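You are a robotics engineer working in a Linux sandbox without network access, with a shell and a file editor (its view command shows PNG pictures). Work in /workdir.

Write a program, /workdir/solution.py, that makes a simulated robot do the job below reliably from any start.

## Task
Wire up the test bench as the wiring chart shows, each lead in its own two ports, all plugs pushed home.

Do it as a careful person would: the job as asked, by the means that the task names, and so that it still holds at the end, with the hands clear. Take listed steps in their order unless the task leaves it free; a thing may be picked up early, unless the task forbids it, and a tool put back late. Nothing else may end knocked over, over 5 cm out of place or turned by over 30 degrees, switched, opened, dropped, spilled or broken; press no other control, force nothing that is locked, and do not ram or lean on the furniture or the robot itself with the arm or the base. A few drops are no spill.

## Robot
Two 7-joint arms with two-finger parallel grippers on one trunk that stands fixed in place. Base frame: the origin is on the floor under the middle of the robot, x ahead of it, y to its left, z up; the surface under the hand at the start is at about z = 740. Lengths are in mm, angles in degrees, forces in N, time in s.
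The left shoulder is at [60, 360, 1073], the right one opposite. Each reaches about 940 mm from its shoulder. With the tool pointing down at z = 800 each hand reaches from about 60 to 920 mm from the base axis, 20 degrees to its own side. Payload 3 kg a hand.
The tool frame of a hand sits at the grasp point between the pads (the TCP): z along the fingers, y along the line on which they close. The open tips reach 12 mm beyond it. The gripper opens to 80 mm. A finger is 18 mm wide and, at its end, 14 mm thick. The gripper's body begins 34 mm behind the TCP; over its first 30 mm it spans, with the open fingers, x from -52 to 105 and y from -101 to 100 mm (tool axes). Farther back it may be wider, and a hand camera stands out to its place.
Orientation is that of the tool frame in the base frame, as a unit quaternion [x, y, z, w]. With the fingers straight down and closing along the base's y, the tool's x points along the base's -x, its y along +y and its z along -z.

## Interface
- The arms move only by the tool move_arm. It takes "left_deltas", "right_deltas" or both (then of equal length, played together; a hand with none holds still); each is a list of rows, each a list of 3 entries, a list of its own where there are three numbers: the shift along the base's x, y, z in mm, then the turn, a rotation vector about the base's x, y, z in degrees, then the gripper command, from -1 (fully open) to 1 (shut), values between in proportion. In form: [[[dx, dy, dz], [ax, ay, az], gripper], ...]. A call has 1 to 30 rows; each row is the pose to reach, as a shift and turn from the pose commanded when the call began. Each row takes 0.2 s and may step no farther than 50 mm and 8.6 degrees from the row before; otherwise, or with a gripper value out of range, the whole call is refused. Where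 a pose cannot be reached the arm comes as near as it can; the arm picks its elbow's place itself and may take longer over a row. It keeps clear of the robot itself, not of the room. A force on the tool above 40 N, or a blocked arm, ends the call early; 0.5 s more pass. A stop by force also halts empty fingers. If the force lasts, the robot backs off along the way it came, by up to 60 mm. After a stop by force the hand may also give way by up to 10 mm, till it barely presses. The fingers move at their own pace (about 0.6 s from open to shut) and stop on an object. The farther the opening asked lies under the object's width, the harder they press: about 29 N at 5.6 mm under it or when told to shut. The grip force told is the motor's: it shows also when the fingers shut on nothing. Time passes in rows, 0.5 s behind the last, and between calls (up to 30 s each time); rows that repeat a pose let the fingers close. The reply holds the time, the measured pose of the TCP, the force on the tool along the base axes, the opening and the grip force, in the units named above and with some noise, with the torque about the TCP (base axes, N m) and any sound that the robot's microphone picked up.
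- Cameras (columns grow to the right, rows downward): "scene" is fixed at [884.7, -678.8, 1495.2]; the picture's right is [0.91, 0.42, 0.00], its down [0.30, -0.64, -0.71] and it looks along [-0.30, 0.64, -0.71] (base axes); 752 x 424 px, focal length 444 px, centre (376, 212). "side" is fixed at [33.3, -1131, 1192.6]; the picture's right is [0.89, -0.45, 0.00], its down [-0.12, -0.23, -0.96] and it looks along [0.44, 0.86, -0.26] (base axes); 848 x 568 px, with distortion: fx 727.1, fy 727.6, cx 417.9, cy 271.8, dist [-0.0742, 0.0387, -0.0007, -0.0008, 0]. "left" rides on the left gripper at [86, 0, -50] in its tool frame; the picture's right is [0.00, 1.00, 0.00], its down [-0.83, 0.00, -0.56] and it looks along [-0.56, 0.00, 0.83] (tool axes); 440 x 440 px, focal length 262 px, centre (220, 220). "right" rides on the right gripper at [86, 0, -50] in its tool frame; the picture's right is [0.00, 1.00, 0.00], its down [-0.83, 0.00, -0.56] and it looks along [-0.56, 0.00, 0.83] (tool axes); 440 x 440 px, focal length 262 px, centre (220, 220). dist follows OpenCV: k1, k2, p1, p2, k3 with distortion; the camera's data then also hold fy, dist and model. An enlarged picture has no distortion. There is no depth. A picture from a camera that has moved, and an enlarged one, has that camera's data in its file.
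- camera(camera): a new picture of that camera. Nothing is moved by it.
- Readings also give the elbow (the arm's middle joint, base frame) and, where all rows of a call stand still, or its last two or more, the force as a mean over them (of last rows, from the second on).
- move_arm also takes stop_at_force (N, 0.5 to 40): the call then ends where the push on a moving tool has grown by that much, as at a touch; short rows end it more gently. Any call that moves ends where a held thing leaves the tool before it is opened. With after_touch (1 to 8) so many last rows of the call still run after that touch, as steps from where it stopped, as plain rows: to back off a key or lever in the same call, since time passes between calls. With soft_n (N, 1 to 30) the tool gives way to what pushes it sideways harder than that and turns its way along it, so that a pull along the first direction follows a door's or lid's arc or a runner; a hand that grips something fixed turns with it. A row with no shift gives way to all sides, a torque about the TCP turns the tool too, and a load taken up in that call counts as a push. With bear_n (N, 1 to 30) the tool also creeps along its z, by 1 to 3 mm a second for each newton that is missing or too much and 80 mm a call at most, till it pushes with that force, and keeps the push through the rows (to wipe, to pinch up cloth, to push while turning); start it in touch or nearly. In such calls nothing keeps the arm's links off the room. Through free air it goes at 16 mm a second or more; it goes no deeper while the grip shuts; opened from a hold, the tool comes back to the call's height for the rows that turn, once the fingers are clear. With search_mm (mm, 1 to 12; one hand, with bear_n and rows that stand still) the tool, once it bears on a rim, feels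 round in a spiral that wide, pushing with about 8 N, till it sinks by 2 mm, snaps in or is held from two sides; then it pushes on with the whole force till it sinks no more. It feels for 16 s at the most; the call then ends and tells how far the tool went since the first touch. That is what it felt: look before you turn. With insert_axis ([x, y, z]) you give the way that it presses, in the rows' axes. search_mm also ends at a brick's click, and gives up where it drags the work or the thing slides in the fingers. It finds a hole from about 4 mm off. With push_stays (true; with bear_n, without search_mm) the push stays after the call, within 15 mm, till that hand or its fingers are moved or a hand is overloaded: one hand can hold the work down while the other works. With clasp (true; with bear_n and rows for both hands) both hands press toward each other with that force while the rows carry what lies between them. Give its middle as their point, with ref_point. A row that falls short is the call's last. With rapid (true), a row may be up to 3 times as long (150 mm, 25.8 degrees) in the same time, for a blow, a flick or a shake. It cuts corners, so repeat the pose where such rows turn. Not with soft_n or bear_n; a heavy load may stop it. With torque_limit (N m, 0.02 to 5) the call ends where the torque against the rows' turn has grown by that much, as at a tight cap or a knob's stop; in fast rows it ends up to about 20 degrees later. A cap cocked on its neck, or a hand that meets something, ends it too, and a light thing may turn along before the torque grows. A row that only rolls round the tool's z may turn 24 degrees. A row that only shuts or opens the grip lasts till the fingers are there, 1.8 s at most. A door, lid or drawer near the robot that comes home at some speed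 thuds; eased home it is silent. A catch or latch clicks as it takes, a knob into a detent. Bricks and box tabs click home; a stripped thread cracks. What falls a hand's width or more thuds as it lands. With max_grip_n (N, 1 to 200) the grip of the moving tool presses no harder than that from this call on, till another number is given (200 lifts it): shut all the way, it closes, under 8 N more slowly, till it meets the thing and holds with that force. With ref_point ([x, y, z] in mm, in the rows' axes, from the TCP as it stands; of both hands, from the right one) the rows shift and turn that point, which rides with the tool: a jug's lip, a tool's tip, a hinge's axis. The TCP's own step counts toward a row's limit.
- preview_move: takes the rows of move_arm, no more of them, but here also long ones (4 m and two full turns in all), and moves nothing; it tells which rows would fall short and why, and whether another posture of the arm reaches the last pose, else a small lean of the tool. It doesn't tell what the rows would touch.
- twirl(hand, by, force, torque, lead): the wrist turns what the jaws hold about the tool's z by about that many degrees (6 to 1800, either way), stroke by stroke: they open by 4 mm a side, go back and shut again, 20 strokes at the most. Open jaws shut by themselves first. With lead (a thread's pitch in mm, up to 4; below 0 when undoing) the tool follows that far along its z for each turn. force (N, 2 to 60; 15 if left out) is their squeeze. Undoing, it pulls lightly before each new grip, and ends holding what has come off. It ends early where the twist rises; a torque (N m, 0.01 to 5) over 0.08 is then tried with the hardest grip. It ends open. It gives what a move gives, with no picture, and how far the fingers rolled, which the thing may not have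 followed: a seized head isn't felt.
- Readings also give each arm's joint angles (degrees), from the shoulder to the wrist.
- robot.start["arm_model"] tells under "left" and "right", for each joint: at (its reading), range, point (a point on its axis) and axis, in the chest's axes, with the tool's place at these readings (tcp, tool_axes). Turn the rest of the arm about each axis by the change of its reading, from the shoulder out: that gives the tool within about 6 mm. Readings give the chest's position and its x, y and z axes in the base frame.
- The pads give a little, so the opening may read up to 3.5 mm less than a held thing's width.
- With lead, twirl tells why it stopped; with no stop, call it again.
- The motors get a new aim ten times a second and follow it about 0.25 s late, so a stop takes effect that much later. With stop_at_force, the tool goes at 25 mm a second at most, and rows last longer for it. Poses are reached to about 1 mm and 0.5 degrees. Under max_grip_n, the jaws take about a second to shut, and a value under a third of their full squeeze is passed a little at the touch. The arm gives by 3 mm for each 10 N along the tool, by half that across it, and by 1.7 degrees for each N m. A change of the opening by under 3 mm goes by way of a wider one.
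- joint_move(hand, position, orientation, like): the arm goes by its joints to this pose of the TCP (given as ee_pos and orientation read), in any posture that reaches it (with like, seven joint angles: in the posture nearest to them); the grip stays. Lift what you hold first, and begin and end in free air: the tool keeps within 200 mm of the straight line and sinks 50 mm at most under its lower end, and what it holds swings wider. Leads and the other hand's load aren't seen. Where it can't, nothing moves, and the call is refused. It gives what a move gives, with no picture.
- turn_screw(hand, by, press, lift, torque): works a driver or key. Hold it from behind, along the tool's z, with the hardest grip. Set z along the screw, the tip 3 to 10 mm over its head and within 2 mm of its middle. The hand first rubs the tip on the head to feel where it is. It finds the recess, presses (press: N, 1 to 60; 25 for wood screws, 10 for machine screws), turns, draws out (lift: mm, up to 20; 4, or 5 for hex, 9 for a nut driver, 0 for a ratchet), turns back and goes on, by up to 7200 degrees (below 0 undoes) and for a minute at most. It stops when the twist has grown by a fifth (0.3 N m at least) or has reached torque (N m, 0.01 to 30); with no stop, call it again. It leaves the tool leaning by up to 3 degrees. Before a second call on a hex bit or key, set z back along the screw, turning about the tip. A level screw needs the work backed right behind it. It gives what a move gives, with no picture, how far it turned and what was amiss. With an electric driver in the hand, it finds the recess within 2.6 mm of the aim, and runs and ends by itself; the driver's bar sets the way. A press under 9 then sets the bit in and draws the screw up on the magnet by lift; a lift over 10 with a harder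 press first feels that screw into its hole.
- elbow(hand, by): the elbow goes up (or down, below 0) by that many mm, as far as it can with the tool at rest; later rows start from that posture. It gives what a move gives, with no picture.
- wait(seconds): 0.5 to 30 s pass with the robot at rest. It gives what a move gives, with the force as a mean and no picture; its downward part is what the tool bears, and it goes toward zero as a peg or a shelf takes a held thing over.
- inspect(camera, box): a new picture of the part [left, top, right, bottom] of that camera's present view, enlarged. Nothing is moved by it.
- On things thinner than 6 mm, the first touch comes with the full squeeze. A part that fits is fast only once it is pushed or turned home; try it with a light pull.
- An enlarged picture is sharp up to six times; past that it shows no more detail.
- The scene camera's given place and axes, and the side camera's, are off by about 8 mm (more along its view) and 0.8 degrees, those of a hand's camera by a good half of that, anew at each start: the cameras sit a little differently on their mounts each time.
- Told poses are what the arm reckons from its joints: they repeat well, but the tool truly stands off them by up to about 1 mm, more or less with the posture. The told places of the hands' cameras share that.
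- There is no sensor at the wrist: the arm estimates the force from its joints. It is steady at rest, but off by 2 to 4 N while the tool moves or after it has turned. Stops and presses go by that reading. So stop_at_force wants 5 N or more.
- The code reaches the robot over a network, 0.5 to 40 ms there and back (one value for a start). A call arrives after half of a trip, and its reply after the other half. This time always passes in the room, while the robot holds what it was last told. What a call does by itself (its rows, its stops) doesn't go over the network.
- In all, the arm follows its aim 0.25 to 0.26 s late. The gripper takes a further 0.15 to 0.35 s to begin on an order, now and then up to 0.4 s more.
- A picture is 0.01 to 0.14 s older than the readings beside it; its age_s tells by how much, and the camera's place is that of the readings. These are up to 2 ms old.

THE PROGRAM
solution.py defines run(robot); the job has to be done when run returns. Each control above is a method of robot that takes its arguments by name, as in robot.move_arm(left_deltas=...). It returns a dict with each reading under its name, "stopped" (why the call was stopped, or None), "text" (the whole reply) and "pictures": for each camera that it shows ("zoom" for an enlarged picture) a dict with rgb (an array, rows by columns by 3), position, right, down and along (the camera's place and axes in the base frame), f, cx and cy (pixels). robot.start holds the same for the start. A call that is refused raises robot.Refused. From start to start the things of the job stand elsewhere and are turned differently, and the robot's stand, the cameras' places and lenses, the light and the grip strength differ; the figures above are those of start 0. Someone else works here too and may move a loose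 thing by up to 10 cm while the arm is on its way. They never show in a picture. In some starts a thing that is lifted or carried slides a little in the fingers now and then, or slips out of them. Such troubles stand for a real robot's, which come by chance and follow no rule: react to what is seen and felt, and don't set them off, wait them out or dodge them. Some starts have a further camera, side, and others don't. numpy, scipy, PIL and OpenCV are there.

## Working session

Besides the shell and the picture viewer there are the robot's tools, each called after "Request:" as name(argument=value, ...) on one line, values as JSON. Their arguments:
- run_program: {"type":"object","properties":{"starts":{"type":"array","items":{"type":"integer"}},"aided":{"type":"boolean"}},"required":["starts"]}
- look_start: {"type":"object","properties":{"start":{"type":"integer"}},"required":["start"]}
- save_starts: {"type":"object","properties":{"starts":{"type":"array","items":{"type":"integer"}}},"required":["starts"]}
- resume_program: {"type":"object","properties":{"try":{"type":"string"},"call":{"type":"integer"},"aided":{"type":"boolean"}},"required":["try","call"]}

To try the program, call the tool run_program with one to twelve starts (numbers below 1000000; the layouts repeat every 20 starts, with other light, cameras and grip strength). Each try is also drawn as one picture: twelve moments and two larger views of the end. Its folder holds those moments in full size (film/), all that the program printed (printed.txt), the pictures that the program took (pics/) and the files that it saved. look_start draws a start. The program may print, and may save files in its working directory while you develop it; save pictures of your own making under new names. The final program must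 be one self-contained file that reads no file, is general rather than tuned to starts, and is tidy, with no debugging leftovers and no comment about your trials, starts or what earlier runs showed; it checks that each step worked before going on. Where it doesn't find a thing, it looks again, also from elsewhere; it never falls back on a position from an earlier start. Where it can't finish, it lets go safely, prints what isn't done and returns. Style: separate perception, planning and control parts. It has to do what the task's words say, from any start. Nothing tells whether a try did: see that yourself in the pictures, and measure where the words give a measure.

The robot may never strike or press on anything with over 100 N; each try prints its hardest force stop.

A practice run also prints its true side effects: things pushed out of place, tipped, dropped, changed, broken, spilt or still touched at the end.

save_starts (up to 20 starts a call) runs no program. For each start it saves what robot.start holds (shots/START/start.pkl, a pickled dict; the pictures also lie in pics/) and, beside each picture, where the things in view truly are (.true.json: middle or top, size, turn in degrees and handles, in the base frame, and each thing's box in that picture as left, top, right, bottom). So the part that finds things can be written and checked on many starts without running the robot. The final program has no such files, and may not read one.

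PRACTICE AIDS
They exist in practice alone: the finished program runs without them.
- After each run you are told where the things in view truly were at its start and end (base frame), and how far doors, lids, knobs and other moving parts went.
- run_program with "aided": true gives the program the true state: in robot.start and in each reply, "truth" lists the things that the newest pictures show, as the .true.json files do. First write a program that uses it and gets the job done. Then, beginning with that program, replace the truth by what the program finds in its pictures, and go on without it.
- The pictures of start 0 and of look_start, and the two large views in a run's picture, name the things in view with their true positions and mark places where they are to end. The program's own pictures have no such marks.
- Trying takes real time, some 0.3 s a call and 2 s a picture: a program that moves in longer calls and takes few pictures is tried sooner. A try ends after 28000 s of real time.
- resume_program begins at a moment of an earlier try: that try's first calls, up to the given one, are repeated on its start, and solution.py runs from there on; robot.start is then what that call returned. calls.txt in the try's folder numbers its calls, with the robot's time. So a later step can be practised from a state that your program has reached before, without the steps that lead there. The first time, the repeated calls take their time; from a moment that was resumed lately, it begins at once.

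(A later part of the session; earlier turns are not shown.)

```bash
cd /workdir && cat parts/a_base.py parts/f_plan.py
```

```text
"""Wires the test bench as its chart shows.

Perception: each hand camera is calibrated on its own finger pads, then finds the devices, the
chart and the plugs. Planning: picks the next plug and a grasp that clears the bench. Control:
grasps, carries and presses each plug home, and checks every step.
Lengths are in mm, angles in degrees, all in the base frame unless named otherwise.
"""
import functools
import itertools
from dataclasses import dataclass, field, replace

import cv2
import numpy as np
from scipy import ndimage
from scipy.optimize import least_squares, linear_sum_assignment
from scipy.sparse import csgraph
from scipy.spatial import cKDTree, distance_matrix
from scipy.spatial.transform import Rotation

# ----------------------------------------------------------------------------------------------
# Geometry
# ----------------------------------------------------------------------------------------------

TABLE = 740.0
UP = np.array([0.0, 0.0, 1.0])
CAMERA_AT = np.array([86.0, 0.0, -50.0])
CAMERA_AXES = np.array([[0.0, 1.0, 0.0], [-0.8269, 0.0, -0.5623], [-0.5623, 0.0, 0.8269]]).T


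def vec(*values):
    return np.array(values, float)


def turn(axis, degrees):
    return Rotation.from_euler(axis, degrees, degrees=True).as_matrix()


def heading(yaw):
    return vec(np.cos(np.radians(yaw)), np.sin(np.radians(yaw)), 0.0)


def bearing(direction):
    return float(np.degrees(np.arctan2(direction[1], direction[0])))


def wrap(degrees):
    return (degrees + 180.0) % 360.0 - 180.0


def tool_axes(yaw=0.0, tilt=0.0, flipped=False):
    """Fingers down, leaning forward by tilt; flipped puts the camera on the far side."""
    down = np.diag([1.0, -1.0, -1.0] if flipped else [-1.0, 1.0, -1.0])
    return turn("z", yaw) @ turn("y", -tilt) @ down


def between(first, last, parts):
    """The poses, each (place, axes), at these parts of the way from one pose to another."""
    spin = Rotation.from_matrix(last[1] @ first[1].T).as_rotvec()
    return [(first[0] + part * (last[0] - first[0]), Rotation.from_rotvec(part * spin).as_matrix() @ first[1])
            for part in parts]


def corners(low, high):
    return np.array(list(itertools.product(*zip(low, high))), float)


@dataclass
class View:
    """A picture, its camera's pose, and the pose and opening of the hand that took it."""
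    rgb: np.ndarray
    f: float
    centre: np.ndarray
    eye: np.ndarray
    axes: np.ndarray
    tcp: np.ndarray
    tool: np.ndarray
    width: float

    def project(self, points):
        local = (np.asarray(points, float) - self.eye) @ self.axes
        return self.centre + self.f * local[..., :2] / np.maximum(local[..., 2:], 1.0)

    def sample(self, points, image=None):
        """Values of the picture (or of an image of its size) at a grid of points; 0 outside."""
        image = self.rgb if image is None else image
        pixels = self.project(points).astype(np.float32)
        return cv2.remap(image, pixels, None, cv2.INTER_LINEAR)


def make_view(picture, width, mount=np.zeros(6), shift=np.zeros(3)):
    """Corrects the told camera pose by the mount's error (tool mm, camera degrees)."""
    told = np.array([picture["right"], picture["down"], picture["along"]], float).T
    tool = Rotation.from_matrix(told @ CAMERA_AXES.T).as_matrix()
    tcp = np.array(picture["position"], float) - tool @ CAMERA_AT - shift
    axes = tool @ CAMERA_AXES @ Rotation.from_rotvec(mount[3:6], degrees=True).as_matrix()
    return View(np.ascontiguousarray(picture["rgb"]), picture["f"],
                vec(picture["cx"], picture["cy"]) - 0.5, tcp + tool @ (CAMERA_AT + mount[:3]),
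                axes, tcp, tool, width)


def pick(image, pixels):
    """Bilinear values of a one-channel image at pixel positions of any shape."""
    return ndimage.map_coordinates(image, [pixels[..., 1], pixels[..., 0]], order=1, mode="nearest")


def correlate(image, kernels):
    """Each kernel's answer at each place where it lies wholly inside the image."""
    windows = np.lib.stride_tricks.sliding_window_view(image.astype(np.float32), kernels.shape[1:])
    return np.tensordot(kernels.astype(np.float32), windows, axes=((1, 2), (2, 3)))



# ----------------------------------------------------------------------------------------------
# Planning: the bench and the hand's room on it
# ----------------------------------------------------------------------------------------------

SIDES = {"left": 1, "right": -1}
SHOULDER = vec(60, 360)
FINGER_HALF, FINGER_TIP, FINGER_THICK = 9.0, 12.4, 14.3
STANDOFF = 7.0
LEAD_LENGTH, LOOP_LENGTH, STIFF_LENGTH = 390.0, 130.0, 65.0
UPRIGHT_PLUG = np.array([[0.0, 0.0, -1.0], [0.0, -1.0, 0.0], [-1.0, 0.0, 0.0]])


@dataclass(eq=False)
class Port:
    """A socket's mouth, the axes (ahead, left, up) of a plug in it, and how work on it stands.

    awkward: its plug can't be taken as it lies; tried: where its lead was taken to be shifted;
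    flush: how far its plug seems to stand out when it has been felt to be home;
    waits_for: a port whose plug this one's lead has been in the way of.
    """
    name: str
    kind: str
    device: Device
    place: np.ndarray
    axes: np.ndarray
    colour: str
    posture: str = "plain"
    filled: bool = False
    awkward: bool = False
    attempts: int = 0
    misses: int = 0
    tried: list = field(default_factory=list)
    flush: float = 0.0
    waits_for: object = None

    @property
    def upright(self):
        return self.axes[2, 0] < -0.5

    def plug_box(self, cable=0.0):
        shape = SHAPES[self.kind]
        half = vec(0, shape.width, shape.height) / 2
        return Box(self.place, self.axes, -half - (shape.length + shape.relief + cable, 0, 0), half)

    def loop_box(self):
        """The room that the lead of an upright plug takes as it arches down to the table."""
        return Box(self.place, self.axes, vec(-88, -5, -9), vec(20, 70, 96))


@dataclass
class Box:
    origin: np.ndarray
    axes: np.ndarray
    low: np.ndarray
    high: np.ndarray

    def distance(self, points):
        local = (points - self.origin) @ self.axes
        return np.linalg.norm(np.maximum(np.maximum(self.low - local, local - self.high), 0), axis=-1)

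    def corners(self, margin=0.0):
        return corners(self.low - margin, self.high + margin) @ self.axes.T + self.origin


@dataclass
class Outlook:
    """What a loose plug has to expect: points of leads, solids, and places of its lead's other end."""
    points: np.ndarray = field(default_factory=lambda: np.zeros((0, 3)))
    solids: list = field(default_factory=list)
    partners: list = field(default_factory=list)

    def __add__(self, other):
        return Outlook(np.r_[self.points, other.points], self.solids + other.solids, self.partners + other.partners)


class Bench:
    """What is known of the bench: the devices, the ports, the chart, the leads and the loose plugs."""

    def __init__(self, row, frames, chart, colours):
        self.row, self.frames = row, frames
        self.fixed = [Box(frames[device.name].origin, turn("z", row.yaw), vec(*low), vec(*high))
                      for device in DEVICES for low, high in device.solids]
        self.chart = Box(chart.origin + TABLE * UP, turn("z", chart.yaw) @ turn("y", CHART_LEAN),
                         vec(-8, -220, 0), vec(40, 220, 310))
        places = [(device, *port) for device in DEVICES for port in device.ports]
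        self.ports = [Port(name, kind, device, frames[device.name].to_base(place),
                           turn("z", row.yaw) @ (np.eye(3) if device.plane != place[2] else UPRIGHT_PLUG), colour)
                      for (device, name, kind, place), colour in zip(places, colours)]
        for port in self.ports:
            if port.upright or not holds_for(self, port):
                port.posture = "leaning"
        self.loose = []
        self.leads = {colour: np.zeros((0, 3)) for colour in COLOURS}

    def open_ports(self):
        return [port for port in self.ports if not port.filled]

    def solids(self, loops=True):
        filled = [port for port in self.ports if port.filled]
        return (self.fixed + [self.chart] + [port.plug_box(6) for port in filled]
                + [port.loop_box() for port in filled if port.upright and loops])

    def depth(self, point):
        """How far a point lies in front of the devices."""
        return -self.row.to_local(point)[..., 0]

    def across(self, point):
        return self.row.to_local(point)[..., 1]

    def side(self, port):
        """1 if a port is to the left of the other port of its lead, else -1."""
        return np.sign(sum(self.across(port.place) - self.across(other.place)
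                           for other in self.ports if other.colour == port.colour))

    def other_end(self, colour, plug=None):
        """Where the end of a lead is that is not this plug, if that is known."""
        ends = ([port.place for port in self.ports if port.filled and port.colour == colour]
                + [other.centre for other in self.loose if other.colour == colour and (plug is None or not overlap(plug, other))])
        return ends[0] if ends else None

    def take_in(self, view, middle, reach, step):
        """Notes the leads and loose plugs that a view shows within reach of a point."""
        hidden = ([box.corners(1.0) for box in self.fixed]
                  + [port.plug_box().corners(3.0) for port in self.ports if port.filled])
        top = TopMap(view, middle[:2] - reach, middle[:2] + reach, step, TABLE + 5, hidden)
        local = self.row.to_local(top.points)
        top.restrict((local[..., 0] < 15) & (local[..., 0] > -292) & (local[..., 1] > -590))
        for colour, points in top.lead_points().items():
            self.leads[colour] = np.r_[self.leads[colour][~top.shows(self.leads[colour], 0)], points]
        loose = []
        for colour in COLOURS:
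            kinds = [port.kind for port in self.open_ports() if port.colour == colour]
            found = find_plugs(top, colour, kinds) if kinds else []
            unseen = [plug for plug in self.loose if plug.colour == colour and not top.shows(plug.centre[None], 14)[0]]
            found = [plug for plug in found if top.shows(plug.centre[None], 14)[0]
                     or not any(overlap(plug, other) for other in unseen)]
            unseen = [plug for plug in unseen if not any(overlap(plug, other) for other in found)]
            loose += merge_plugs(sorted(found + unseen, key=lambda plug: -plug.score - 0.15 * (plug in found)), kinds)
        self.loose = loose


@dataclass
class Grasp:
    """How a plug sits in the hand.

    posture: the arm's posture; tilt: the fingers' forward lean; lead: from the TCP to the body's
    front; floor: from the fingertips to the table; gap: between each open finger and the body;
    skew: the fingers' turn from the plug as it lies, which closing takes out;
    flatten: the fingers close lightly on their way down, to press a cocked plug flat.
    """
    kind: str
    posture: str
    tilt: float
    lead: float
    floor: float = 1.0
    gap: float = 6.0
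    skew: float = 0.0
    flatten: bool = False

    @property
    def opening(self):
        skew = np.radians(max(abs(self.turning) - 15, 0))
        return SHAPES[self.kind].width / np.cos(skew) + 2 * (self.gap + 1.4 * FINGER_HALF * np.tan(skew))

    @property
    def turning(self):
        """How far closing turns the plug."""
        return wrap(2 * self.skew) / 2

    def pose(self, front, axes):
        """The TCP and the tool's axes for a plug with its body's front and its axes there."""
        lean = np.radians(self.tilt)
        height = self.floor + FINGER_HALF * np.sin(lean) + FINGER_TIP * np.cos(lean) - SHAPES[self.kind].height / 2
        return front + axes @ vec(-self.lead, 0, height), axes @ tool_axes(0, self.tilt, self.posture != "plain")

    def pick_pose(self, plug):
        held = plug.centre + (plug.shape.length / 2 - self.lead) * heading(plug.yaw)
        return self.pose(held + self.lead * heading(plug.yaw + self.skew), turn("z", plug.yaw + self.skew))

    def port_pose(self, port, back=0.0):
        return self.pose(port.place - back * port.axes[:, 0], port.axes)


def box_points(low, high, step):
    """Points on the faces of a box."""
    lines = [np.linspace(a, b, max(2, int(np.ceil((b - a) / step)) + 1)) for a, b in zip(low, high)]
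    points = np.array(list(itertools.product(*lines)))
    return points[((points == low) | (points == high)).any(1)]


@functools.lru_cache(None)
def hand_points(opening):
    """Points on the fingers and on the rest of the hand (tool frame)."""
    half = opening / 2
    finger = [box_points((-FINGER_HALF, half, -5), (FINGER_HALF, half + FINGER_THICK, FINGER_TIP), 6)]
    for part in np.linspace(0.15, 1, 6):
        finger.append(box_points((-9 - 4 * part, half + 8 + 8 * part, -5 - 29 * part),
                                 (9 + 4 * part, half + 17 + 20 * part, -4 - 29 * part), 7))
    finger = np.concatenate(finger)
    body = [box_points((-21, -101, -60), (21, 101, -34), 9), box_points((-29, -101, -100), (29, 101, -66), 15),
            box_points((-52, -16, -81), (-25, 16, -45), 9), box_points((-44, -44, -240), (44, 44, -105), 22)]
    camera = vec((28, -95), (72, -67), (95, -50.5), (108, -70), (87, -84), (28, -102))
    for (a, b), y in itertools.product(zip(camera[:-1], camera[1:]), (-13, 0, 13)):
        body.append(np.insert(np.linspace(a, b, 5), 1, y, axis=1))
    return np.r_[finger, finger * vec(1, -1, 1)], np.concatenate(body)


def is_clear(solids, poses, opening):
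    """Whether the hand keeps its distance from the table and the solids at all these poses."""
    for points, margin, floor in zip(hand_points(opening), (2.5, 5.0), (-1.0, 8.0)):
        for tcp, axes in poses:
            placed = points @ axes.T + tcp
            if placed[:, 2].min() < TABLE + floor:
                return False
            for box in solids:
                if box.distance(tcp) < 250 and box.distance(placed).min() < margin:
                    return False
    return True


def overreach(side, points):
    """How far points on the table lie beyond the easy reach of that hand."""
    return np.linalg.norm(points[..., :2] - SHOULDER * (1, SIDES[side]), axis=-1) - 770


def raised(pose, *heights):
    return [(pose[0] + height * UP, pose[1]) for height in heights]


def viewing_pose(bench, point, height, posture):
    """Has the camera nearly over a point, with the open hand that far above the table or safely higher."""
    ahead = heading(bench.row.yaw)
    for height in range(height, height + 100, 12):
        place = vec(point[0], point[1], TABLE + height)
        pose = ((place + 5 * ahead, tool_axes(bench.row.yaw, -18)) if posture == "plain" else
                (place - 0.42 * height * ahead, tool_axes(bench.row.yaw, 42, True)))
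        if is_clear(bench.solids(), raised(pose, -15, 0, 20), 80.0):
            break
    return pose


# ----------------------------------------------------------------------------------------------
< truncated lines 355-469 >
... is to spare once the point where it is held has been taken to a place."""
    other = bench.other_end(plug.colour, plug)
    span = 0 if other is None else np.linalg.norm(place - other)
    return LEAD_LENGTH - 20 - np.linalg.norm(held - plug.centre) - span


def shifting_grasp(bench, plug, port):
    """The best (part, grasp) for moving a plug elsewhere, by its body or its cable, or None."""
    choices = []
    if plug.score > 0:
        for lead, floor, gap, skew in itertools.product((6, 13, 21, 28), (1.0, OVER_CABLES), (6, 3.5), range(-45, 46, 15)):
            effort = 0.3 * abs(skew) + 0.6 * abs(lead - 13) + 3 * (floor - 1) + 6 - gap
            choices.append((effort, plug, Grasp(plug.kind, "plain", 0, lead, floor, gap, skew)))
    for stretch, gap in itertools.product(cable_stretches(bench.leads[plug.colour], plug), (7, 4.5)):
        if bench.depth(stretch.centre) < 280:
            astray = max(0, abs(wrap(bearing(plug.outline()[-1] - stretch.centre) - plug.yaw)) - 40)
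            tight = 0.5 * max(0, 60 - slack(bench, plug, stretch.centre, stretch.centre))
            effort = 12 + 0.2 * np.linalg.norm(stretch.centre - plug.centre) + astray + tight + 7 - gap
            choices.append((effort, stretch, Grasp("cable", "plain", 0, stretch.shape.length / 2, 0.3, gap)))
    for _, part, grasp in choices:
        if abs(wrap(part.yaw + grasp.skew - bench.row.yaw)) > 95:
            grasp.skew += 180
    choices += [(effort + 6, part, replace(grasp, tilt=20)) for effort, part, grasp in choices if part is plug]
    choices = [(effort + 45 * repetition(port, [grasp.pick_pose(part)[0]], 16)[0], part, grasp)
               for effort, part, grasp in choices]
    return best_grasp(bench, choices, 4 * CROWDED) or best_grasp(bench, choices, np.inf, loops=False)


def endangered_port(bench, part, grasp):
    """The filled port that a grasp would tug at, as it pinches that port's lead too; None if there is none."""
    frame = Frame(grasp.pick_pose(part)[0], part.yaw + grasp.skew)
    ports = []
    for port in bench.ports:
        along, across, _ = np.abs(frame.to_local(bench.leads[port.colour])).T
        pinched = ((along < FINGER_HALF) & (across < grasp.opening / 2 + 1)).sum() > 12
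        if port.filled and not port.upright and port.colour != part.colour and pinched and grasp.floor < CABLE:
            ports.append((np.linalg.norm(port.place - frame.origin), port))
    distance, port = min(ports, key=lambda pair: pair[0], default=(0, None))
    return port if distance < 175 else None


def landings(bench, plug, pose, cost):
    """Ways to lay down a plug that was taken at a pose: TCPs, turns of the hand, the plug's places, and costs.

    The plug rides with a hand that holds it or its cable close by, and trails behind one that is farther off.
    """
    arm = plug.centre - pose[0]
    length = np.linalg.norm(arm[:2])
    facing = wrap(bearing(pose[1][:, 1]) - bench.row.yaw) % 180 - 90
    grid = bench.row.to_base([(-depth, bench.across(plug.centre) + shift, plug.centre[2])
                              for depth in range(70, 211 if length < STIFF_LENGTH else 276, 10)
                              for shift in range(-140, 141, 10)])
    if length < STIFF_LENGTH:
        swing = np.clip(-wrap(plug.yaw - bench.row.yaw), -90 - facing, 90 - facing)
        return grid - turn("z", swing) @ arm, np.full(len(grid), swing), grid, cost(grid)
    tcps, spots = grid - arm[2] * UP, plug.centre
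    for hands in np.linspace(pose[0], tcps, 16):
        spots = hands + np.linalg.norm(arm) * (spots - hands) / np.linalg.norm(spots - hands, axis=1)[:, None]
    yaws = np.array([bearing(line) for line in spots - tcps])
    costs = (cost(spots) + 0.3 * cost(tcps) + np.maximum(70 - bench.depth(spots), 0)
             + 0.2 * np.maximum(np.abs(wrap(yaws - bench.row.yaw)) - 25, 0)
             + 0.5 * np.maximum(length + 30 - np.linalg.norm(tcps - plug.centre, axis=1), 0))
    return tcps, np.clip(wrap(yaws - bearing(arm)), -90 - facing, 90 - facing), spots, costs


def spot_costs(bench, plug, port, coming, spots):
    """How ill each spot suits a plug: crowded now or later, out of reach, or far from where it has to go."""
    along, across, _ = Frame(plug.centre, plug.yaw).to_local(bench.leads[plug.colour]).T
    moving = (along > -130) & (along < 30) & (np.abs(across) < 12 - 0.25 * along)
    lying = np.concatenate([points[~moving] if colour == plug.colour else points
                            for colour, points in bench.leads.items()])
    aside, detour = bench.across(spots), np.abs(bench.across(spots) - bench.across(port.place))
    cost = (0.09 * np.linalg.norm(spots - plug.centre, axis=1) + 0.03 * detour + 12 * repetition(port, spots, 25)
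            + 0.2 * np.maximum(detour - abs(bench.across(plug.centre) - bench.across(port.place)) - 25, 0)
            + np.maximum(np.abs(aside + 70) - 420, 0) + np.maximum(overreach(port.device.hand, spots) + 30, 0)
            + (port.posture == "leaning") * np.maximum(-40 - aside, 0))
    for points, wanted in ((lying, 36), (coming.points, 42)):
        tree = cKDTree(np.r_[points, np.zeros((1, 3))])
        room = np.min([tree.query(spots + step * heading(bench.row.yaw))[0] for step in (-18, -4, 10)], axis=0)
        cost += np.maximum(wanted - room, 0) ** 2 / 30
    other = bench.other_end(plug.colour, plug)
    for end in coming.partners + ([] if other is None else [other]):
        apart = bench.side(port) * (aside - bench.across(end))
        cost += (np.maximum(np.linalg.norm(spots - end, axis=1) - 250, 0)
                 + np.maximum(40 - apart, 0.1 * (apart - 120)).clip(0))
    return cost


def resting_path(bench, plug, port, taken_at, start, coming):
    """The way from start to just above a free spot that keeps the hand clear, now and later, and the lead slack."""
    height = max(27, start[0][2] - taken_at[0][2])
    first = (start[0] + (taken_at[0][2] + height - start[0][2]) * UP, start[1])
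    solids, holds = bench.solids(), holds_for(bench, port)
    cost = functools.partial(spot_costs, bench, plug, port, coming)
    tcps, swings, spots, costs = landings(bench, plug, taken_at, cost)
    for k in costs.argsort()[:300]:
        pose = (tcps[k], turn("z", swings[k]) @ taken_at[1])
        last, near = raised(pose, height, 16)
        picks = [hold.pick_pose(replace(plug, centre=spots[k], yaw=bench.row.yaw)) for hold in holds[:1]]
        if (slack(bench, plug, taken_at[0], pose[0]) > 0 and is_clear(solids + coming.solids, picks, 28.0)
                and is_clear(solids, between(first, last, (0.25, 0.5, 0.75, 1)) + [pose], 28.0)):
            return [first, last, near]
    return [first] + raised(taken_at, height, 16)


# ----------------------------------------------------------------------------------------------
# Planning: the order of work, so that no lead comes to lie on a plug that is still loose
# ----------------------------------------------------------------------------------------------

def pair_up(bench, ports):
    """(plug, port) for these ports; a plug that isn't seen is guessed, with score 0, at its cable's end."""
    moves = []
    for colour in COLOURS:
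        plugs = [plug for plug in bench.loose if plug.colour == colour]
        wanting = [port for port in ports if port.colour == colour]
        cost = np.array([(bench.across(plug.centre) - bench.across(port.place)) ** 2 + 1e6 * port.upright
                         + 1e8 * (plug.kind != port.kind) for plug in plugs for port in wanting])
        pairs = zip(*linear_sum_assignment(cost.reshape(len(plugs), len(wanting))))
        pairs = [(plugs[i], wanting[j]) for i, j in pairs if plugs[i].kind == wanting[j].kind]
        unpaired = [port for port in wanting if all(port is not paired for _, paired in pairs)]
        end = lead_end(bench.leads[colour], bench.other_end(colour)) if unpaired else None
        if end is not None:
            pairs.append((Plug(colour, unpaired[0].kind, end[0] - 10 * heading(end[1]), end[1]), unpaired[0]))
        moves += pairs
    return moves


def springy_curve(first, last, length, side, held):
    """The least bent curve of that length which leaves first backward, turns to one side and ends at last.

    It ends pointing ahead if that end is held. The lead keeps part of the hairpin shape that it came in.
    """
    count = 20
    hairpin = side * np.pi * np.clip(((np.arange(count) + 0.5) / count - 0.5) / 0.3 + 0.5, 0, 1)
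    bends = np.diff(np.eye(count), axis=0)
    clamps = np.r_[4.0, np.zeros(count - 2), 4.0 * held]
    stiffness = bends.T @ bends + np.diag(clamps)
    pull = clamps * hairpin + 0.45 * bends.T @ bends @ hairpin
    angles, link = hairpin.copy(), length / count
    for _ in range(25):
        links = -link * np.c_[np.cos(angles), np.sin(angles)]
        slopes = np.array([-links[:, 1], links[:, 0]])
        system = np.block([[stiffness + 0.05 * np.eye(count), slopes.T], [slopes, -1e-3 * np.eye(2)]])
        step = np.linalg.solve(system, np.r_[pull - stiffness @ angles, (last - first)[:2] - links.sum(0)])[:count]
        angles += step * 0.4 / max(0.4, np.abs(step).max())
    return first[:2] + np.cumsum(np.repeat(links / 4, 4, axis=0), axis=0)


def foresee_lead(bench, colour, moves, done, part=1.0):
    """For each move, the outlook from one lead, with its plugs for the done ports that part of the way there."""
    ends = ([(None, port) for port in bench.ports if port.filled and port.colour == colour]
            + [(plug, port) for plug, port in moves if plug.colour == colour])
    if len(ends) < 2:
        return [Outlook()] * len(moves)
    ends.sort(key=lambda end: end[0] is not None and end[1] not in done)
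    places, length = [], LEAD_LENGTH + 20
    for plug, port in ends:
        seat = bench.row.to_local(port.place) - (vec(11, 60, 0) if port.upright else vec(25, 0, 0))
        share = 1.0 if plug is None else part * (port in done)
        places.append(seat if plug is None else share * seat + (1 - share) * bench.row.to_local(plug.centre))
        length -= share * port.upright * LOOP_LENGTH
    (_, first), (_, last) = ends
    length = max(length, 1.1 * np.linalg.norm(places[1] - places[0]))
    points = bench.row.to_base(np.insert(springy_curve(*places, length, bench.side(first), share > 0), 2, TABLE + 5, axis=1))
    loops = [port.loop_box() for port in (first, last) if port.upright and port in done]
    return [Outlook(points[:-32], loops, [first.place]) if port is last else Outlook(points, loops) for _, port in moves]


def cover(points, plug, reach):
    """From 0 to 1, how closely a lead's points lie to the part of a plug where it is taken."""
    along, across, _ = Frame(plug.centre, plug.yaw).to_local(points).T
    return 1 / (1 + (np.hypot(np.maximum(np.abs(along + 5) - 11, 0), across).min(initial=999) / reach) ** 4)


def hindrance(bench, plug, port, coming):
    """From 0 to 1, how badly a plug will be covered, crossed by its own lead or too near a loop to take."""
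    hold = Grasp(port.kind, port.posture, 0 if port.posture == "plain" else 45, 15.0)
    crossed = any(bench.side(port) * (bench.across(plug.centre) - bench.across(end)) < 15 for end in coming.partners)
    barred = coming.solids and not is_clear(coming.solids, [hold.pick_pose(replace(plug, yaw=bench.row.yaw))], 24.0)
    return max(cover(coming.points, plug, 22), float(crossed), 0.8 * bool(barred))


def lead_cover(bench, colour, moves, done):
    """How much a lead hinders, or has swept over, the plug of each move once its plugs are in these ports."""
    if not done:
        return np.array([cover(bench.leads[colour], plug, 14) * (plug.colour != colour) for plug, _ in moves])
    covers = [[hindrance(bench, *move, coming) for move, coming in zip(moves, foresee_lead(bench, colour, moves, done))]]
    for part in (0.33, 0.66):
        covers.append([0.3 * cover(coming.points[bench.depth(coming.points) > 110], plug, 22)
                       for (plug, _), coming in zip(moves, foresee_lead(bench, colour, moves, done, part))])
    return np.max(covers, axis=0)


def work_order(bench, moves, side, posture):
    """The moves in the order in which the plugs are least covered when their turn comes."""
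    count = len(moves)
    bits, states = 1 << np.arange(count), np.arange(1 << count)
    made = (states[:, None] & bits) > 0
    upright = np.array([port.upright for _, port in moves])
    costs = 0.4 * np.outer(made[:, upright].sum(1), ~upright)
    for (k, (_, port)), (j, (_, other)) in itertools.permutations(enumerate(moves), 2):
        arches_over = port.upright and other.upright and bench.across(port.place) > bench.across(other.place)
        costs[:, k] += ~made[:, j] * (0.3 * arches_over + 4 * (port.waits_for is other)
                                      + 9 * (port.upright and port.colour == other.colour))
    costs[0] += [0.3 * max(port.attempts - 3, 0) + 0.3 * (plug.score == 0) for plug, port in moves]
    for colour in COLOURS:
        own = [k for k, (plug, _) in enumerate(moves) if plug.colour == colour]
        for flags in itertools.product((False, True), repeat=len(own)):
            done = [moves[k][1] for k, flag in zip(own, flags) if flag]
            costs[(made[:, own] == flags).all(1)] += lead_cover(bench, colour, moves, done)
    modes = [(port.device.hand, port.posture) for _, port in moves]
    change = np.array([[0.12 * (a[0] != b[0]) + 0.05 * (a[1] != b[1]) for b in modes] for a in modes + [(side, posture)]])
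    rest, options = np.zeros((2, len(states), count))
    for level in reversed(range(count)):
        now = states[made.sum(1) == level]
        options[now] = np.where(made[now], np.inf, costs[now] + 0.95 * rest[now[:, None] | bits, np.arange(count)])
        rest[now] = (options[now, None] + change[:-1]).min(2)
    order = []
    while len(order) < count:
        order.append(int((options[bits[order].sum()] + change[order[-1] if order else -1]).argmin()))
    return [moves[k] for k in order]


def outlooks(bench, order, count):
    """For each move of an order, what will be in its way once the first count moves are made."""
    done = [port for _, port in order[:count]]
    leads = [foresee_lead(bench, colour, order, done) for colour in COLOURS if any(port.colour == colour for port in done)]
    return [sum(parts, Outlook()) for parts in zip(*leads)]


def in_the_way(bench, order):
    """(plug, port, outlook) for a plug that has to be shifted before the first move shuts it in, or None."""
    soon = outlooks(bench, order, 1)
    for rank in sorted(range(1, len(order)), key=lambda rank: not soon[rank].partners):
        plug, port = order[rank]
        if plug.score == 0 or len(port.tried) > 1:
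            continue
        cornered = cover(soon[rank].points, plug, 130) > 0.5 and not plugging_grasp(bench, plug, port, np.inf)
        if cornered or hindrance(bench, plug, port, soon[rank]) > 0.35:
            return plug, port, soon[rank] + outlooks(bench, order, rank)[rank]
    return None
```

```bash
cd /workdir && sed -n 240,365p parts/f_plan.py
```

```text
            break
    return pose


# ----------------------------------------------------------------------------------------------
# Planning: grasps and paths
# ----------------------------------------------------------------------------------------------

CROWDED = 25.0
OVER_CABLES = CABLE + 0.7
HANGING = 150.0


def obstacles(bench, plug):
    """Points round a plug or a stretch of cable: of other cables flat on the table, and of higher things."""
    frame, shape, flat, high = Frame(plug.centre, plug.yaw), plug.shape, [], []
    for colour, points in bench.leads.items():
        points = points[np.linalg.norm(points - plug.centre, axis=1) < 55]
        along, across, _ = frame.to_local(points).T
        own = np.abs(across) < shape.width / 2 + 2.5 + 0.15 * np.maximum(np.abs(along) - 10, 0)
        if colour != plug.colour:
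            own &= (colour in ("white", "black")) & (np.abs(along - (shape.length + shape.metal) / 2) < shape.metal / 2 + 2)
        hanging = np.zeros(len(points), bool)
        for port in bench.ports:
            if port.filled and port.colour == colour:
                hanging |= np.linalg.norm(points - port.place, axis=1) < HANGING
        flat.append(points[~own & ~hanging])
        high.append(points[~own & hanging])
    for other in bench.loose:
        if other is not plug and np.linalg.norm(other.centre - plug.centre) < 70:
            half = vec(other.shape.length, other.shape.width, 0) / 2
            high.append(Frame(other.centre, other.yaw).to_base(box_points(-half - (3, 0, 1), half, 2)))
    return np.concatenate(flat), np.concatenate(high)


def crowding(plug, grasp, flat, high):
    """A measure, in square mm, of what the fingers would land on or pinch with the plug."""
    def covered(points):
        along, across, _ = np.abs(Frame(middle, plug.yaw + grasp.skew).to_local(points)).T
        across = across[along < FINGER_HALF + 1.5]
        return vec(*((across < limit).sum() for limit in (half + FINGER_THICK + 1, half, plug.shape.width / 2)))
    half = grasp.opening / 2
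    middle = grasp.pick_pose(plug)[0] + 2.4 * np.sin(2 * np.radians(grasp.tilt)) * heading(plug.yaw + grasp.skew)
    return float(covered(flat) @ ((0.8, 1.5, 0) if grasp.floor < CABLE else (0.08, 0, 2.5)) + covered(high) @ (1, 2, 0))


def holds_for(bench, port):
    """The ways to hold a plug, in the port's posture, that leave the hand clear at the port."""
    if port.posture == "plain":
        ways = [(0, 13.5), (10, 14.5), (20, 16.0)]
    else:
        ways = [(45, 19.0)] if port.upright else [(40, 18.5), (45, 19.0)]
    solids = [box for box in bench.solids(loops=False) if box.origin is not port.place]
    holds = [Grasp(port.kind, port.posture, *way) for way in ways]
    return [hold for hold in holds
            if is_clear(solids, approach(port, hold) + [hold.port_pose(port)], SHAPES[port.kind].width + 6)]


def approach(port, grasp):
    """The last poses of a held plug's way, from above its port down to the port's axis."""
    before = grasp.port_pose(port, SHAPES[port.kind].metal + STANDOFF + 13)
    return raised(before, 25 if port.upright else 38, 0)


def rolled(bench, place, tilt, angles):
    """Poses of the leaning hand rolled about its fingers; half a turn stands a held plug on its tip."""
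    return [(place, turn("z", bench.row.yaw) @ tool_axes(0, tilt, True) @ turn("z", -angle)) for angle in angles]


def carry_path(bench, port, grasp, start):
    """From the pick to the port's axis: up, along the devices at a safe distance, and down."""
    def out(point, depth):
        return point * vec(1, 1, 0) - max(0, depth - bench.depth(point)) * ahead + height * UP
    ahead = heading(bench.row.yaw)
    above, before = approach(port, grasp)
    height = TABLE + 125 if port.upright else above[0][2]
    lift = (start[0] + 20 * UP - 5 * ahead, start[1])
    if port.upright:
        return [lift, (out(start[0], 100), start[1]), *rolled(bench, out(above[0], 100), grasp.tilt, (0, 60, 120, 180)),
                above, before]
    for depth in (60, 80, 105):
        first, last = (out(start[0], depth), start[1]), (out(above[0], depth), above[1])
        way = [(point, axes) for point in np.linspace(first[0], last[0], 6) for axes in (first[1], last[1])]
        if is_clear(bench.solids(loops=False), way, grasp.opening):
            break
    return [lift, first, last, above, before]


def best_grasp(bench, choices, limit, loops=True):
    """Of (effort, plug, grasp) choices, the cheapest (plug, grasp) whose way down is clear, or None."""
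    around = {plug: obstacles(bench, plug) for plug in {plug for _, plug, _ in choices}}
    costs = [effort + crowding(plug, grasp, *around[plug]) for effort, plug, grasp in choices]
    solids = bench.solids(loops)
    for cost, (_, plug, grasp) in sorted(zip(costs, choices), key=lambda pair: pair[0]):
        if cost < limit and is_clear(solids, raised(grasp.pick_pose(plug), 0, 15, 30, 50, 75), grasp.opening):
            return plug, grasp
    return None


def plugging_grasp(bench, plug, port, limit=CROWDED):
    """The best grasp that takes a plug straight to its port, or None."""
    askew = wrap(plug.yaw - bench.row.yaw)
    holds, choices = holds_for(bench, port), []
    for hold, more, floor, gap, skew in itertools.product(holds, (0, 3, 7), (1.0, OVER_CABLES), (6, 3.5), (0, 8, 16, 28)):
        if abs(askew) - skew < (125 if port.posture == "plain" else 50) and (floor < CABLE or hold.tilt <= 10):
            effort = 0.1 * (hold.tilt - holds[0].tilt) + 0.4 * skew + more + 6 - gap + 3 * (floor - 1)
            choices.append((effort, plug, replace(hold, lead=hold.lead + more, floor=floor, gap=gap,
                                                  skew=-np.sign(askew) * skew)))
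    best = best_grasp(bench, choices, limit)


def repetition(port, places, reach):
    """For each place, how often the port's lead has been taken within about that reach of it."""
    gaps = distance_matrix(np.asarray(places)[:, :2], np.reshape(port.tried, (-1, 3))[:, :2])
    return np.exp(-(gaps / reach) ** 2).sum(1)


def slack(bench, plug, held, place):
    """How much of a lead is to spare once the point where it is held has been taken to a place."""
    other = bench.other_end(plug.colour, plug)
    span = 0 if other is None else np.linalg.norm(place - other)
    return LEAD_LENGTH - 20 - np.linalg.norm(held - plug.centre) - span


def shifting_grasp(bench, plug, port):
```

```bash
cd /workdir && cat parts/g_control.py parts/h_job.py
```

```text
# ----------------------------------------------------------------------------------------------
# Control: one hand
# ----------------------------------------------------------------------------------------------

# Each posture of an arm: where it is entered, and the left arm's joint angles there.
POSTURES = {"plain": (tool_axes(), (5, 5, 5, 130, 0, 45, 5)),
            "leaning": (tool_axes(0, 42, True), (-19, 22, 20, 125, -145, 13, -42))}
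SAFE_HEIGHT = TABLE + 190


class Hand:
    """One arm with its gripper and camera. doubtful: something has happened that calls for a check of the ports."""

    def __init__(self, robot, side):
        self.robot, self.side = robot, side
        self.mount, self.shifts = np.zeros(6), []
        self.posture, self.opening = "plain", 80.0
        self.doubtful = False
        self.update(robot.start)

    def update(self, reply):
        self.tcp = vec(*reply[self.side + "_ee_pos"])
        self.axes = Rotation.from_quat(reply[self.side + "_orientation"]).as_matrix()
        self.width = reply[self.side + "_width"]
        self.joints = vec(*reply[self.side + "_joint angles"])
        self.stopped = reply.get("stopped")
        self.listen(reply)

    def listen(self, reply):
        self.text = reply.get("text") or ""
        self.doubtful |= self.heard("pop")

    def heard(self, sound):
        return any("heard" in line and sound in line for line in self.text.splitlines())

    @property
    def pose(self):
        return self.tcp, self.axes

    def row(self, tcp, axes):
        spin = Rotation.from_matrix(axes @ self.axes.T).as_rotvec(degrees=True)
        return [(tcp - self.tcp).tolist(), spin.tolist(), 1 - self.opening / 40]

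    def send(self, poses, **options):
        rows = [self.row(*pose) for pose in poses]
        self.update(self.robot.move_arm(**{self.side + "_deltas": rows}, **options))

    def steps(self, path, stride, swing):
        """A path cut into poses no farther apart than stride and swing."""
        poses = []
        for first, last in zip([self.pose] + path, path):
            spin = np.degrees(Rotation.from_matrix(last[1] @ first[1].T).magnitude())
            count = int(max(np.linalg.norm(last[0] - first[0]) / stride, spin / swing)) + 1
            poses += between(first, last, np.arange(1, count + 1) / count)
        return poses

    def follow(self, path, stride=40.0, **options):
        """Moves through the poses of a path; True if the last one was reached."""
        poses = self.steps(path, stride, 7.5)
        while poses:
            count = 1
            while count < min(len(poses), 30) and np.trace(poses[count][1] @ self.axes.T) > -0.6:
                count += 1
            self.send(poses[:count], **options)
            if self.stopped or not self.is_at(poses[count - 1], 6.0):
                return False
            poses = poses[count:]
        return True

    def is_at(self, pose, slack):
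        spin = Rotation.from_matrix(pose[1] @ self.axes.T).magnitude()
        return np.linalg.norm(pose[0] - self.tcp) < slack and np.degrees(spin) < slack / 2

    def can_follow(self, path):
        rows = [self.row(*pose) for pose in self.steps(path, 400, 65)]
        for last, row in zip(rows, rows[1:]):
            if np.linalg.norm(np.subtract(row[1], last[1])) > 180:
                row[1] = (np.array(row[1]) * (1 - 360 / np.linalg.norm(row[1]))).tolist()
        return "fall short" not in self.robot.preview_move(**{self.side + "_deltas": rows})["text"]

    def grip(self, opening, force=200):
        self.opening = opening
        self.send([self.pose], max_grip_n=force)

    def rise(self, height=SAFE_HEIGHT):
        return [(self.tcp + max(0.0, height - self.tcp[2]) * UP, self.axes)]

    def travel(self, tcp, axes):
        """Goes to a pose over the top of everything on the bench."""
        height = max(min(SAFE_HEIGHT, tcp[2] + 40), min(self.tcp[2], tcp[2]))
        return self.follow(self.rise(height) + [(tcp + max(0.0, height - tcp[2]) * UP, axes), (tcp, axes)])

    def take_posture(self, posture):
        """Brings the arm into a posture, also where its elbow has wandered from it; True if it is in it."""
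        if posture == self.posture and np.abs(self.joints[[0, 2]]).max() < 85:
            return True
        sign = SIDES[self.side]
        axes, joints = POSTURES[posture]
        for place in (vec(540, sign * 230, 1010), vec(500, sign * 330, 1050)):
            self.travel(place, POSTURES[self.posture][0])
            try:
                self.update(self.robot.joint_move(
                    hand=self.side, position=place.tolist(), orientation=Rotation.from_matrix(axes).as_quat().tolist(),
                    like=(np.array(joints) * np.resize([sign, 1], 7)).tolist()))
            except self.robot.Refused:
                continue
            if self.is_at((place, axes), 10.0):
                self.posture = posture
                break
        return self.posture == posture

    def park(self):
        self.opening = 80.0
        self.take_posture("plain")
        self.travel(vec(420, SIDES[self.side] * 590, 1040), POSTURES[self.posture][0])

    def picture(self, box=None):
        if box is None:
            reply = self.robot.camera(camera=self.side)
        else:
            reply = self.robot.inspect(camera=self.side, box=[int(edge) for edge in box])
        self.listen(reply)
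        picture = next(iter(reply["pictures"].values()))
        self.shifts.append(make_view(picture, self.width).tcp - self.tcp)
        return picture

    def view_of(self, picture):
        return make_view(picture, self.width, self.mount, np.median(self.shifts[-5:], axis=0))

    def look(self, points=None):
        """A view from where the hand is, enlarged to hold just these points if any are given."""
        if points is None:
            return self.view_of(self.picture())
        pixels = project_tool({"f": 262.0, "cx": 220, "cy": 220}, (points - self.tcp) @ self.axes, self.mount)
        size = np.clip(np.ptp(pixels, axis=0).max() + 12, 90, 438)
        low = np.clip((pixels.min(0) + pixels.max(0) - size) / 2, 0, 439 - size).astype(int)
        return self.view_of(self.picture(np.r_[low, low + int(size)]))

    def calibrate(self):
        """Finds the camera's true place from the pads at three openings."""
        shots = [(self.picture(), self.width)]
        for opening, box in ((42, (100, 200, 340, 440)), (16, (130, 250, 310, 430))):
            self.grip(opening)
            shots.append((self.picture(box), self.width))
        self.grip(80)
        mount = fit_mount(shots)
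        if mount is not None:
            self.mount = mount
        return mount is not None


# ----------------------------------------------------------------------------------------------
# Control: the job
# ----------------------------------------------------------------------------------------------

OTHER = {"left": "right", "right": "left"}


class NotFound(Exception):
    pass


class Job:
    MAX_STEPS, MAX_ATTEMPTS = 100, 18

    def __init__(self, robot):
        self.hands = {side: Hand(robot, side) for side in SIDES}
        self.hand = None
        self.bench = None

    def use(self, side):
        """Makes that hand the working one; the other waits out of its way."""
        if self.hand is not self.hands[side]:
            self.hands[OTHER[side]].park()
            self.hand = self.hands[side]
        return self.hand

    # ---- Getting to know the bench

    def calibrate(self, side):
        hand = self.use(side)
        for y, tilt in ((170, 27), (330, 10), (250, -15)):
            hand.travel(vec(520, SIDES[side] * y, 1100), tool_axes(0, tilt))
            if hand.calibrate():
                return
        raise NotFound(f"the {side} camera could not be calibrated")

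    def locate_row(self):
        hand = self.use("left")
        for x, y in ((500, 0), (500, 200), (500, -150), (620, 50), (400, 50)):
            hand.travel(vec(x, y, 1030), tool_axes(0, 8))
            row = find_row(hand.look())
            if row is not None:
                return row
        raise NotFound("the devices were not found")

    def read_wiring(self, row):
        hand = self.use("left")
        for back, y in ((150, -60), (190, 40), (120, -140)):
            hand.travel(row.to_base((-back, y, 1120)), tool_axes(row.yaw, 27))
            guess = Frame(row.to_base((180, -50, 0)), row.yaw)
            chart = find_chart(hand.look(), guess, (80, 240, 0), 2.5, range(-18, 19, 2))
            if chart is None:
                continue
            view = hand.look(chart.to_base(chart_points(vec(-215, 215, -215, 215), vec(100, 100, 230, 230))))
            chart = find_chart(view, chart, (16, 5, 10), 1.0, np.arange(-2, 2.1, 0.5))
            colours = chart and read_chart(view, chart)
            if colours:
                return chart, colours
        raise NotFound("the chart could not be read")

    def view_device(self, device, frame, back=0.0, aside=0.0):
        hand = self.use(device.hand)
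        hand.opening = 80.0
        place, tilt = ((-40, -5), (5, -18))[device.plane != "front"]
        hand.travel(frame.to_base((place - back, aside, 915)), tool_axes(frame.yaw, tilt))
        return hand.look(frame.to_base(corners((-55, -device.extent[0] - 20, 760), (20, device.extent[0] + 20, 790))
                                       if device.plane == "front" else
                                       corners((-55, -device.extent[0] - 15, 772), (110, device.extent[0] + 15, 772))))

    def locate_device(self, device, row):
        frame = Frame(row.to_base((0, device.row_y, 0)), row.yaw)
        for back, aside in ((0, 0), (50, 0), (30, 40), (30, -40)):
            view = self.view_device(device, frame, back, aside)
            score, found = match_device(view, device, frame, (30, 30), 1.0)
            score, found = match_device(view, device, found, (3, 3), 0.25)
            if score > 0.35:
                return found
        raise NotFound(f"the {device.name} was not found")

    def survey(self):
        self.calibrate("right")
        self.calibrate("left")
        row = self.locate_row()
        chart, colours = self.read_wiring(row)
        frames = {device.name: self.locate_device(device, row) for device in DEVICES}
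        run = frames[DEVICES[0].name].origin - frames[DEVICES[-1].name].origin
        yaw = bearing(run) - 90
        origin = np.mean([frames[device.name].origin - device.row_y * heading(yaw + 90) for device in DEVICES], axis=0)
        self.bench = Bench(Frame(origin, yaw), frames, chart, colours)

    # ---- Keeping track of the leads

    def look_down_at(self, point, height, points=None):
        self.hand.opening = 80.0
        self.hand.travel(*viewing_pose(self.bench, point, height, self.hand.posture))
        return self.hand.look(points)

    def overview(self, across, depth=120.0):
        middle = self.bench.row.to_base((-depth, across, TABLE))
        self.bench.take_in(self.look_down_at(middle, 235), middle, vec(210, 270), 1.0)

    def search(self, side, again=0):
        """Looks over the part of the table where that hand's leads lie, from other places if again."""
        self.use(side).take_posture("plain")
        for across in (-30, 240) if side == "left" else (-390, -170):
            self.overview(across + (0, 60, -60)[again % 3], (120, 190, 70)[again % 3])

    def look_closely(self, point):
        view = self.look_down_at(point, 115, point + corners((-85, -85, 0), (85, 85, 0)))
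        self.bench.take_in(view, point, vec(95, 95), 0.5)

    def close_look(self, plug):
        """The move (plug, port) for this plug as seen from just above it, or None if it isn't there."""
        self.look_closely(plug.centre)
        near = [(seen, port) for seen, port in pair_up(self.bench, self.bench.open_ports())
                if seen.colour == plug.colour and np.linalg.norm(seen.centre - plug.centre) < 35]
        return min(near, key=lambda move: np.linalg.norm(move[0].centre - plug.centre), default=None)

    # ---- Handling a plug

    def close_on(self, pose, grasp, squarely=True, near=None):
        """Lowers the fingers to a pose and closes them; True if they then hold what the grasp is for."""
        hand = self.hand
        hand.opening = grasp.opening
        near = near or raised(pose, 15)[0]
        if hand.follow(raised(near, hand.tcp[2] - near[0][2], 60, 0), 25):
            if grasp.flatten and hand.follow(raised(pose, 3.5), 2.5, stop_at_force=8):
                hand.grip(0, 3)
            hand.follow([pose], 2.5, stop_at_force=8 + 4 * grasp.flatten)
            if hand.stopped:
                hand.follow(raised(hand.pose, 0.4))
            elif abs(hand.tcp[2] - pose[0][2]) > 0.7:
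                hand.follow([pose], stop_at_force=8)
            grasp.floor += hand.tcp[2] - pose[0][2]
            if not squarely or grasp.floor < (SHAPES[grasp.kind].height - 1.4 if grasp.tilt < 30 else 3.0):
                hand.grip(0)
                if self.holding(grasp) if squarely else 0.9 < hand.width < SHAPES[grasp.kind].held + 1.1:
                    return True
        self.let_go(max(grasp.opening, hand.width + 6))
        return False

    def holding(self, grasp):
        return abs(self.hand.width - SHAPES[grasp.kind].held) < 1.1

    def let_go(self, opening):
        hand = self.hand
        hand.grip(opening)
        hand.follow([(hand.tcp - 22 * hand.axes[:, 2], hand.axes)], 8)
        hand.follow(hand.rise(TABLE + 110), 25)

    def lay_down(self, port, plug, taken_at, coming):
        """Lays what the hand holds on a free spot."""
        hand = self.hand
        path = resting_path(self.bench, plug, port, taken_at, hand.pose, coming)
        if hand.follow(path, 12):
            hand.follow(raised(path[-1], -14.5), 2.5, stop_at_force=8)
        self.let_go(hand.width + 12)

    def take_at_port(self, port, out=0.0):
        """Closes the fingers on a plug that stands that far out of its port; the grasp, or None if it failed."""
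        hand, holds = self.use(port.device.hand), holds_for(self.bench, port)
        if not holds or not hand.take_posture(port.posture):
            return None
        grasp = replace(holds[0], gap=3.5)
        hand.follow(hand.rise())
        tcp, axes = grasp.port_pose(port, out)
        return grasp if self.close_on((tcp, axes), grasp, near=(tcp - 24 * axes[:, 2], axes)) else None

    def unplug(self, port):
        """Draws a plug out of its port again and lays it aside."""
        grasp = self.take_at_port(port)
        if grasp is None:
            return
        self.hand.follow([grasp.port_pose(port, 25), grasp.port_pose(port, 70)], 6)
        port.filled, self.hand.doubtful = False, False
        shape = SHAPES[port.kind]
        below = (port.place - (70 + shape.length / 2) * port.axes[:, 0]) * (1, 1, 0) + (TABLE + shape.height / 2) * UP
        plug = Plug(port.colour, port.kind, below, self.bench.row.yaw)
        self.lay_down(port, plug, grasp.pick_pose(plug), Outlook())

    def shift(self, port, plug, coming):
        """Draws a plug, by its body or its cable, to a free place where it can be taken squarely."""
        hand = self.hand
        choice = shifting_grasp(self.bench, plug, port)
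        if choice is not None and np.linalg.norm(choice[0].centre - plug.centre) > 55:
            self.look_closely(plug.centre + 0.7 * (choice[0].centre - plug.centre))
            plug = min(self.bench.loose + [plug], key=lambda seen: np.linalg.norm(seen.centre - plug.centre) + 9 * (seen is plug))
            choice = shifting_grasp(self.bench, plug, port)
        if choice is None:
            port.tried.append(plug.centre)
            return
        part, grasp = choice
        blocking = endangered_port(self.bench, part, grasp)
        if blocking is not None and blocking.waits_for is not port:
            blocking.waits_for = port
            self.unplug(blocking)
            return
        pose = grasp.pick_pose(part)
        port.tried.append(pose[0])
        if hand.take_posture("plain") and self.close_on(pose, grasp, squarely=False):
            back = np.clip(250 - self.bench.depth(hand.tcp), 0, 25) * heading(self.bench.row.yaw)
            hand.follow([(hand.tcp + 6 * UP - back, hand.axes)], 8)
            self.lay_down(port, replace(plug, yaw=plug.yaw + grasp.turning), pose, coming)
            port.awkward = False

    def press_home(self, port, grasp):
        """Feels the held plug into its port; True once it has clicked in, or has been left there to be checked."""
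        hand, ahead, metal = self.hand, port.axes[:, 0], SHAPES[port.kind].metal
        for search in (4, 7):
            hand.follow([grasp.port_pose(port, metal + STANDOFF)], 3, stop_at_force=8)
            if not self.holding(grasp):
                return False
            hand.send([hand.pose] * 3, bear_n=15, search_mm=search, insert_axis=ahead.tolist())
            short = (grasp.port_pose(port)[0] - hand.tcp) @ ahead
            if hand.heard("snap") and short < 12:
                return True
            if not port.upright and (hand.width < 1.5 or "left the tool" in hand.text):
                hand.doubtful = True
                return True
            hand.follow([(hand.tcp - max(metal + STANDOFF + 4 - short, 8) * ahead, hand.axes)], 4)
        return False

    def unroll(self, tilt, height):
        """Backs away from the devices and rolls the leaning hand level again."""
        hand, bench = self.hand, self.bench
        level = rolled(bench, hand.tcp, tilt, [0])[0][1]
        angle = (90 - bearing(level.T @ hand.axes[:, 0])) % 360 - 90
        place = hand.rise(height)[0][0] - max(0, 100 - bench.depth(hand.tcp)) * heading(bench.row.yaw)
        hand.follow(hand.rise(height) + rolled(bench, place, tilt, np.linspace(angle, 0, 4)), 25)

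    def plug_in(self, port, plug, grasp):
        """Takes a plug to its port; where that fails, the plug is left on the table."""
        hand, bench = self.hand, self.bench
        pose = grasp.pick_pose(plug)
        grasp.flatten = port.misses % 3 > 0 and grasp.floor < CABLE
        way = raised(pose, 75, 0) + carry_path(bench, port, grasp, pose) + [grasp.port_pose(port)]
        if not hand.can_follow(way) or not self.close_on(pose, grasp):
            port.awkward = True
            return
        pose = hand.pose
        lift, *path = carry_path(bench, port, grasp, pose)
        port.filled = (hand.follow([lift], 8) and self.holding(grasp) and hand.follow(path, 20)
                       and self.press_home(port, grasp))
        if port.filled:
            bench.loose.remove(plug)
            port.tried.clear()
        else:
            port.tried.append(pose[0])
            port.misses += 1
            port.awkward = port.misses % 2 == 0
        keeps = not port.filled and hand.width > 1.5
        if not keeps:
            self.let_go(plug.shape.width + 7)
        if port.upright:
            self.unroll(grasp.tilt, TABLE + (115 if keeps else 165))
        if keeps:
            away = max(0.0, 90 - bench.depth(hand.tcp)) * heading(bench.row.yaw)
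            hand.follow([(hand.rise(TABLE + 65)[0][0] - away, hand.axes)], 15)
            self.lay_down(port, plug, pose, Outlook())

    def work_on(self, plug, port, coming=None):
        """Plugs a plug in if it can be taken as it lies and nothing is coming first, or else shifts it."""
        def direct(plug, port):
            return plugging_grasp(bench, plug, port) if plug.score > 0 and not port.awkward and not coming else None
        bench, side = self.bench, port.device.hand
        port.attempts += 1
        if direct(plug, port):
            self.use(side).take_posture(port.posture)
        else:
            self.use(side if overreach(side, plug.centre) < 0 else OTHER[side]).take_posture("plain")
        move = self.close_look(plug)
        if move is not None:
            move[1].attempts += move[1] is not port
            plug, port = move
            grasp = direct(plug, port)
            if not grasp:
                self.shift(port, plug, coming or Outlook())
            elif self.use(port.device.hand).take_posture(port.posture):
                self.plug_in(port, plug, grasp)
        self.overview(bench.across((plug.centre + port.place) / 2))

    # ---- Checking the result

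    def press_again(self, port, out):
        """Pushes a plug home that seems to stand out of its port; False if the fingers find none there."""
        hand, grasp = self.hand, self.take_at_port(port, out)
        if grasp is None:
            return False
        hand.send([hand.pose] * 10, bear_n=15, insert_axis=port.axes[:, 0].tolist())
        if not hand.heard("snap") and out < 4.5:
            port.flush = out
        self.let_go(grasp.opening)
        return True

    def measure(self, ports):
        """How far each of a device's plugs stands out, as seen from above; None for an empty port."""
        bench, hand = self.bench, self.use(ports[0].device.hand)
        points = np.concatenate([port.plug_box(20).corners(35) for port in ports])
        middle = np.mean([port.place for port in ports], axis=0)
        hand.take_posture("plain")
        view = self.look_down_at(middle - 25 * heading(bench.row.yaw), 175, points)
        return [seating(view, [box.corners(1.0) for box in bench.fixed], port) for port in ports]

    def check(self, last=None):
        """Looks at every filled port; True if all their plugs are home. Those that came out wait for the port last."""
        sound = True
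        for hand in self.hands.values():
            hand.doubtful = False
        for device in DEVICES if self.hand.side == "left" else DEVICES[::-1]:
            ports = [port for port in self.bench.ports if port.device is device and port.filled]
            for port, out in zip(ports, self.measure(ports) if ports else []):
                if out is not None and out < port.flush + 2.5:
                    continue
                sound = False
                port.attempts += 1
                port.filled = out is not None and port.attempts < self.MAX_ATTEMPTS and self.press_again(port, out)
                if not port.filled:
                    port.waits_for = last if last and last.colour != port.colour else None
                    self.overview(self.bench.across(port.place))
        return sound

    def wire(self):
        bench, searches = self.bench, 0
        self.search("right")
        self.search("left")
        for _ in range(self.MAX_STEPS):
            ports = [port for port in bench.open_ports() if port.attempts < self.MAX_ATTEMPTS]
            moves = pair_up(bench, ports)
            if moves:
                order = work_order(bench, moves, self.hand.side, self.hand.posture)
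                move = in_the_way(bench, order) or order[0]
                self.work_on(*move)
                if any(hand.doubtful for hand in self.hands.values()):
                    self.check(move[1])
            elif ports and searches < 6:
                searches += 1
                self.search(ports[0].device.hand, searches)
            elif self.check():
                break

    def finish(self):
        """Lets go, if anything is still held, and takes both hands away from the bench."""
        if self.hand is not None and self.hand.opening == 0:
            self.let_go(self.hand.width + 8)
        for hand in sorted(self.hands.values(), key=lambda hand: hand is not self.hand):
            hand.park()


def run(robot):
    job = Job(robot)
    try:
        job.survey()
        job.wire()
    except (NotFound, robot.Refused) as problem:
        print(f"Stopped early: {problem}.")
    job.finish()
    if job.bench is None:
        print("Not done: no lead is plugged in.")
    for port in job.bench.open_ports() if job.bench else []:
        print(f"Not done: the {port.colour} lead is not in {port.name}.")
```

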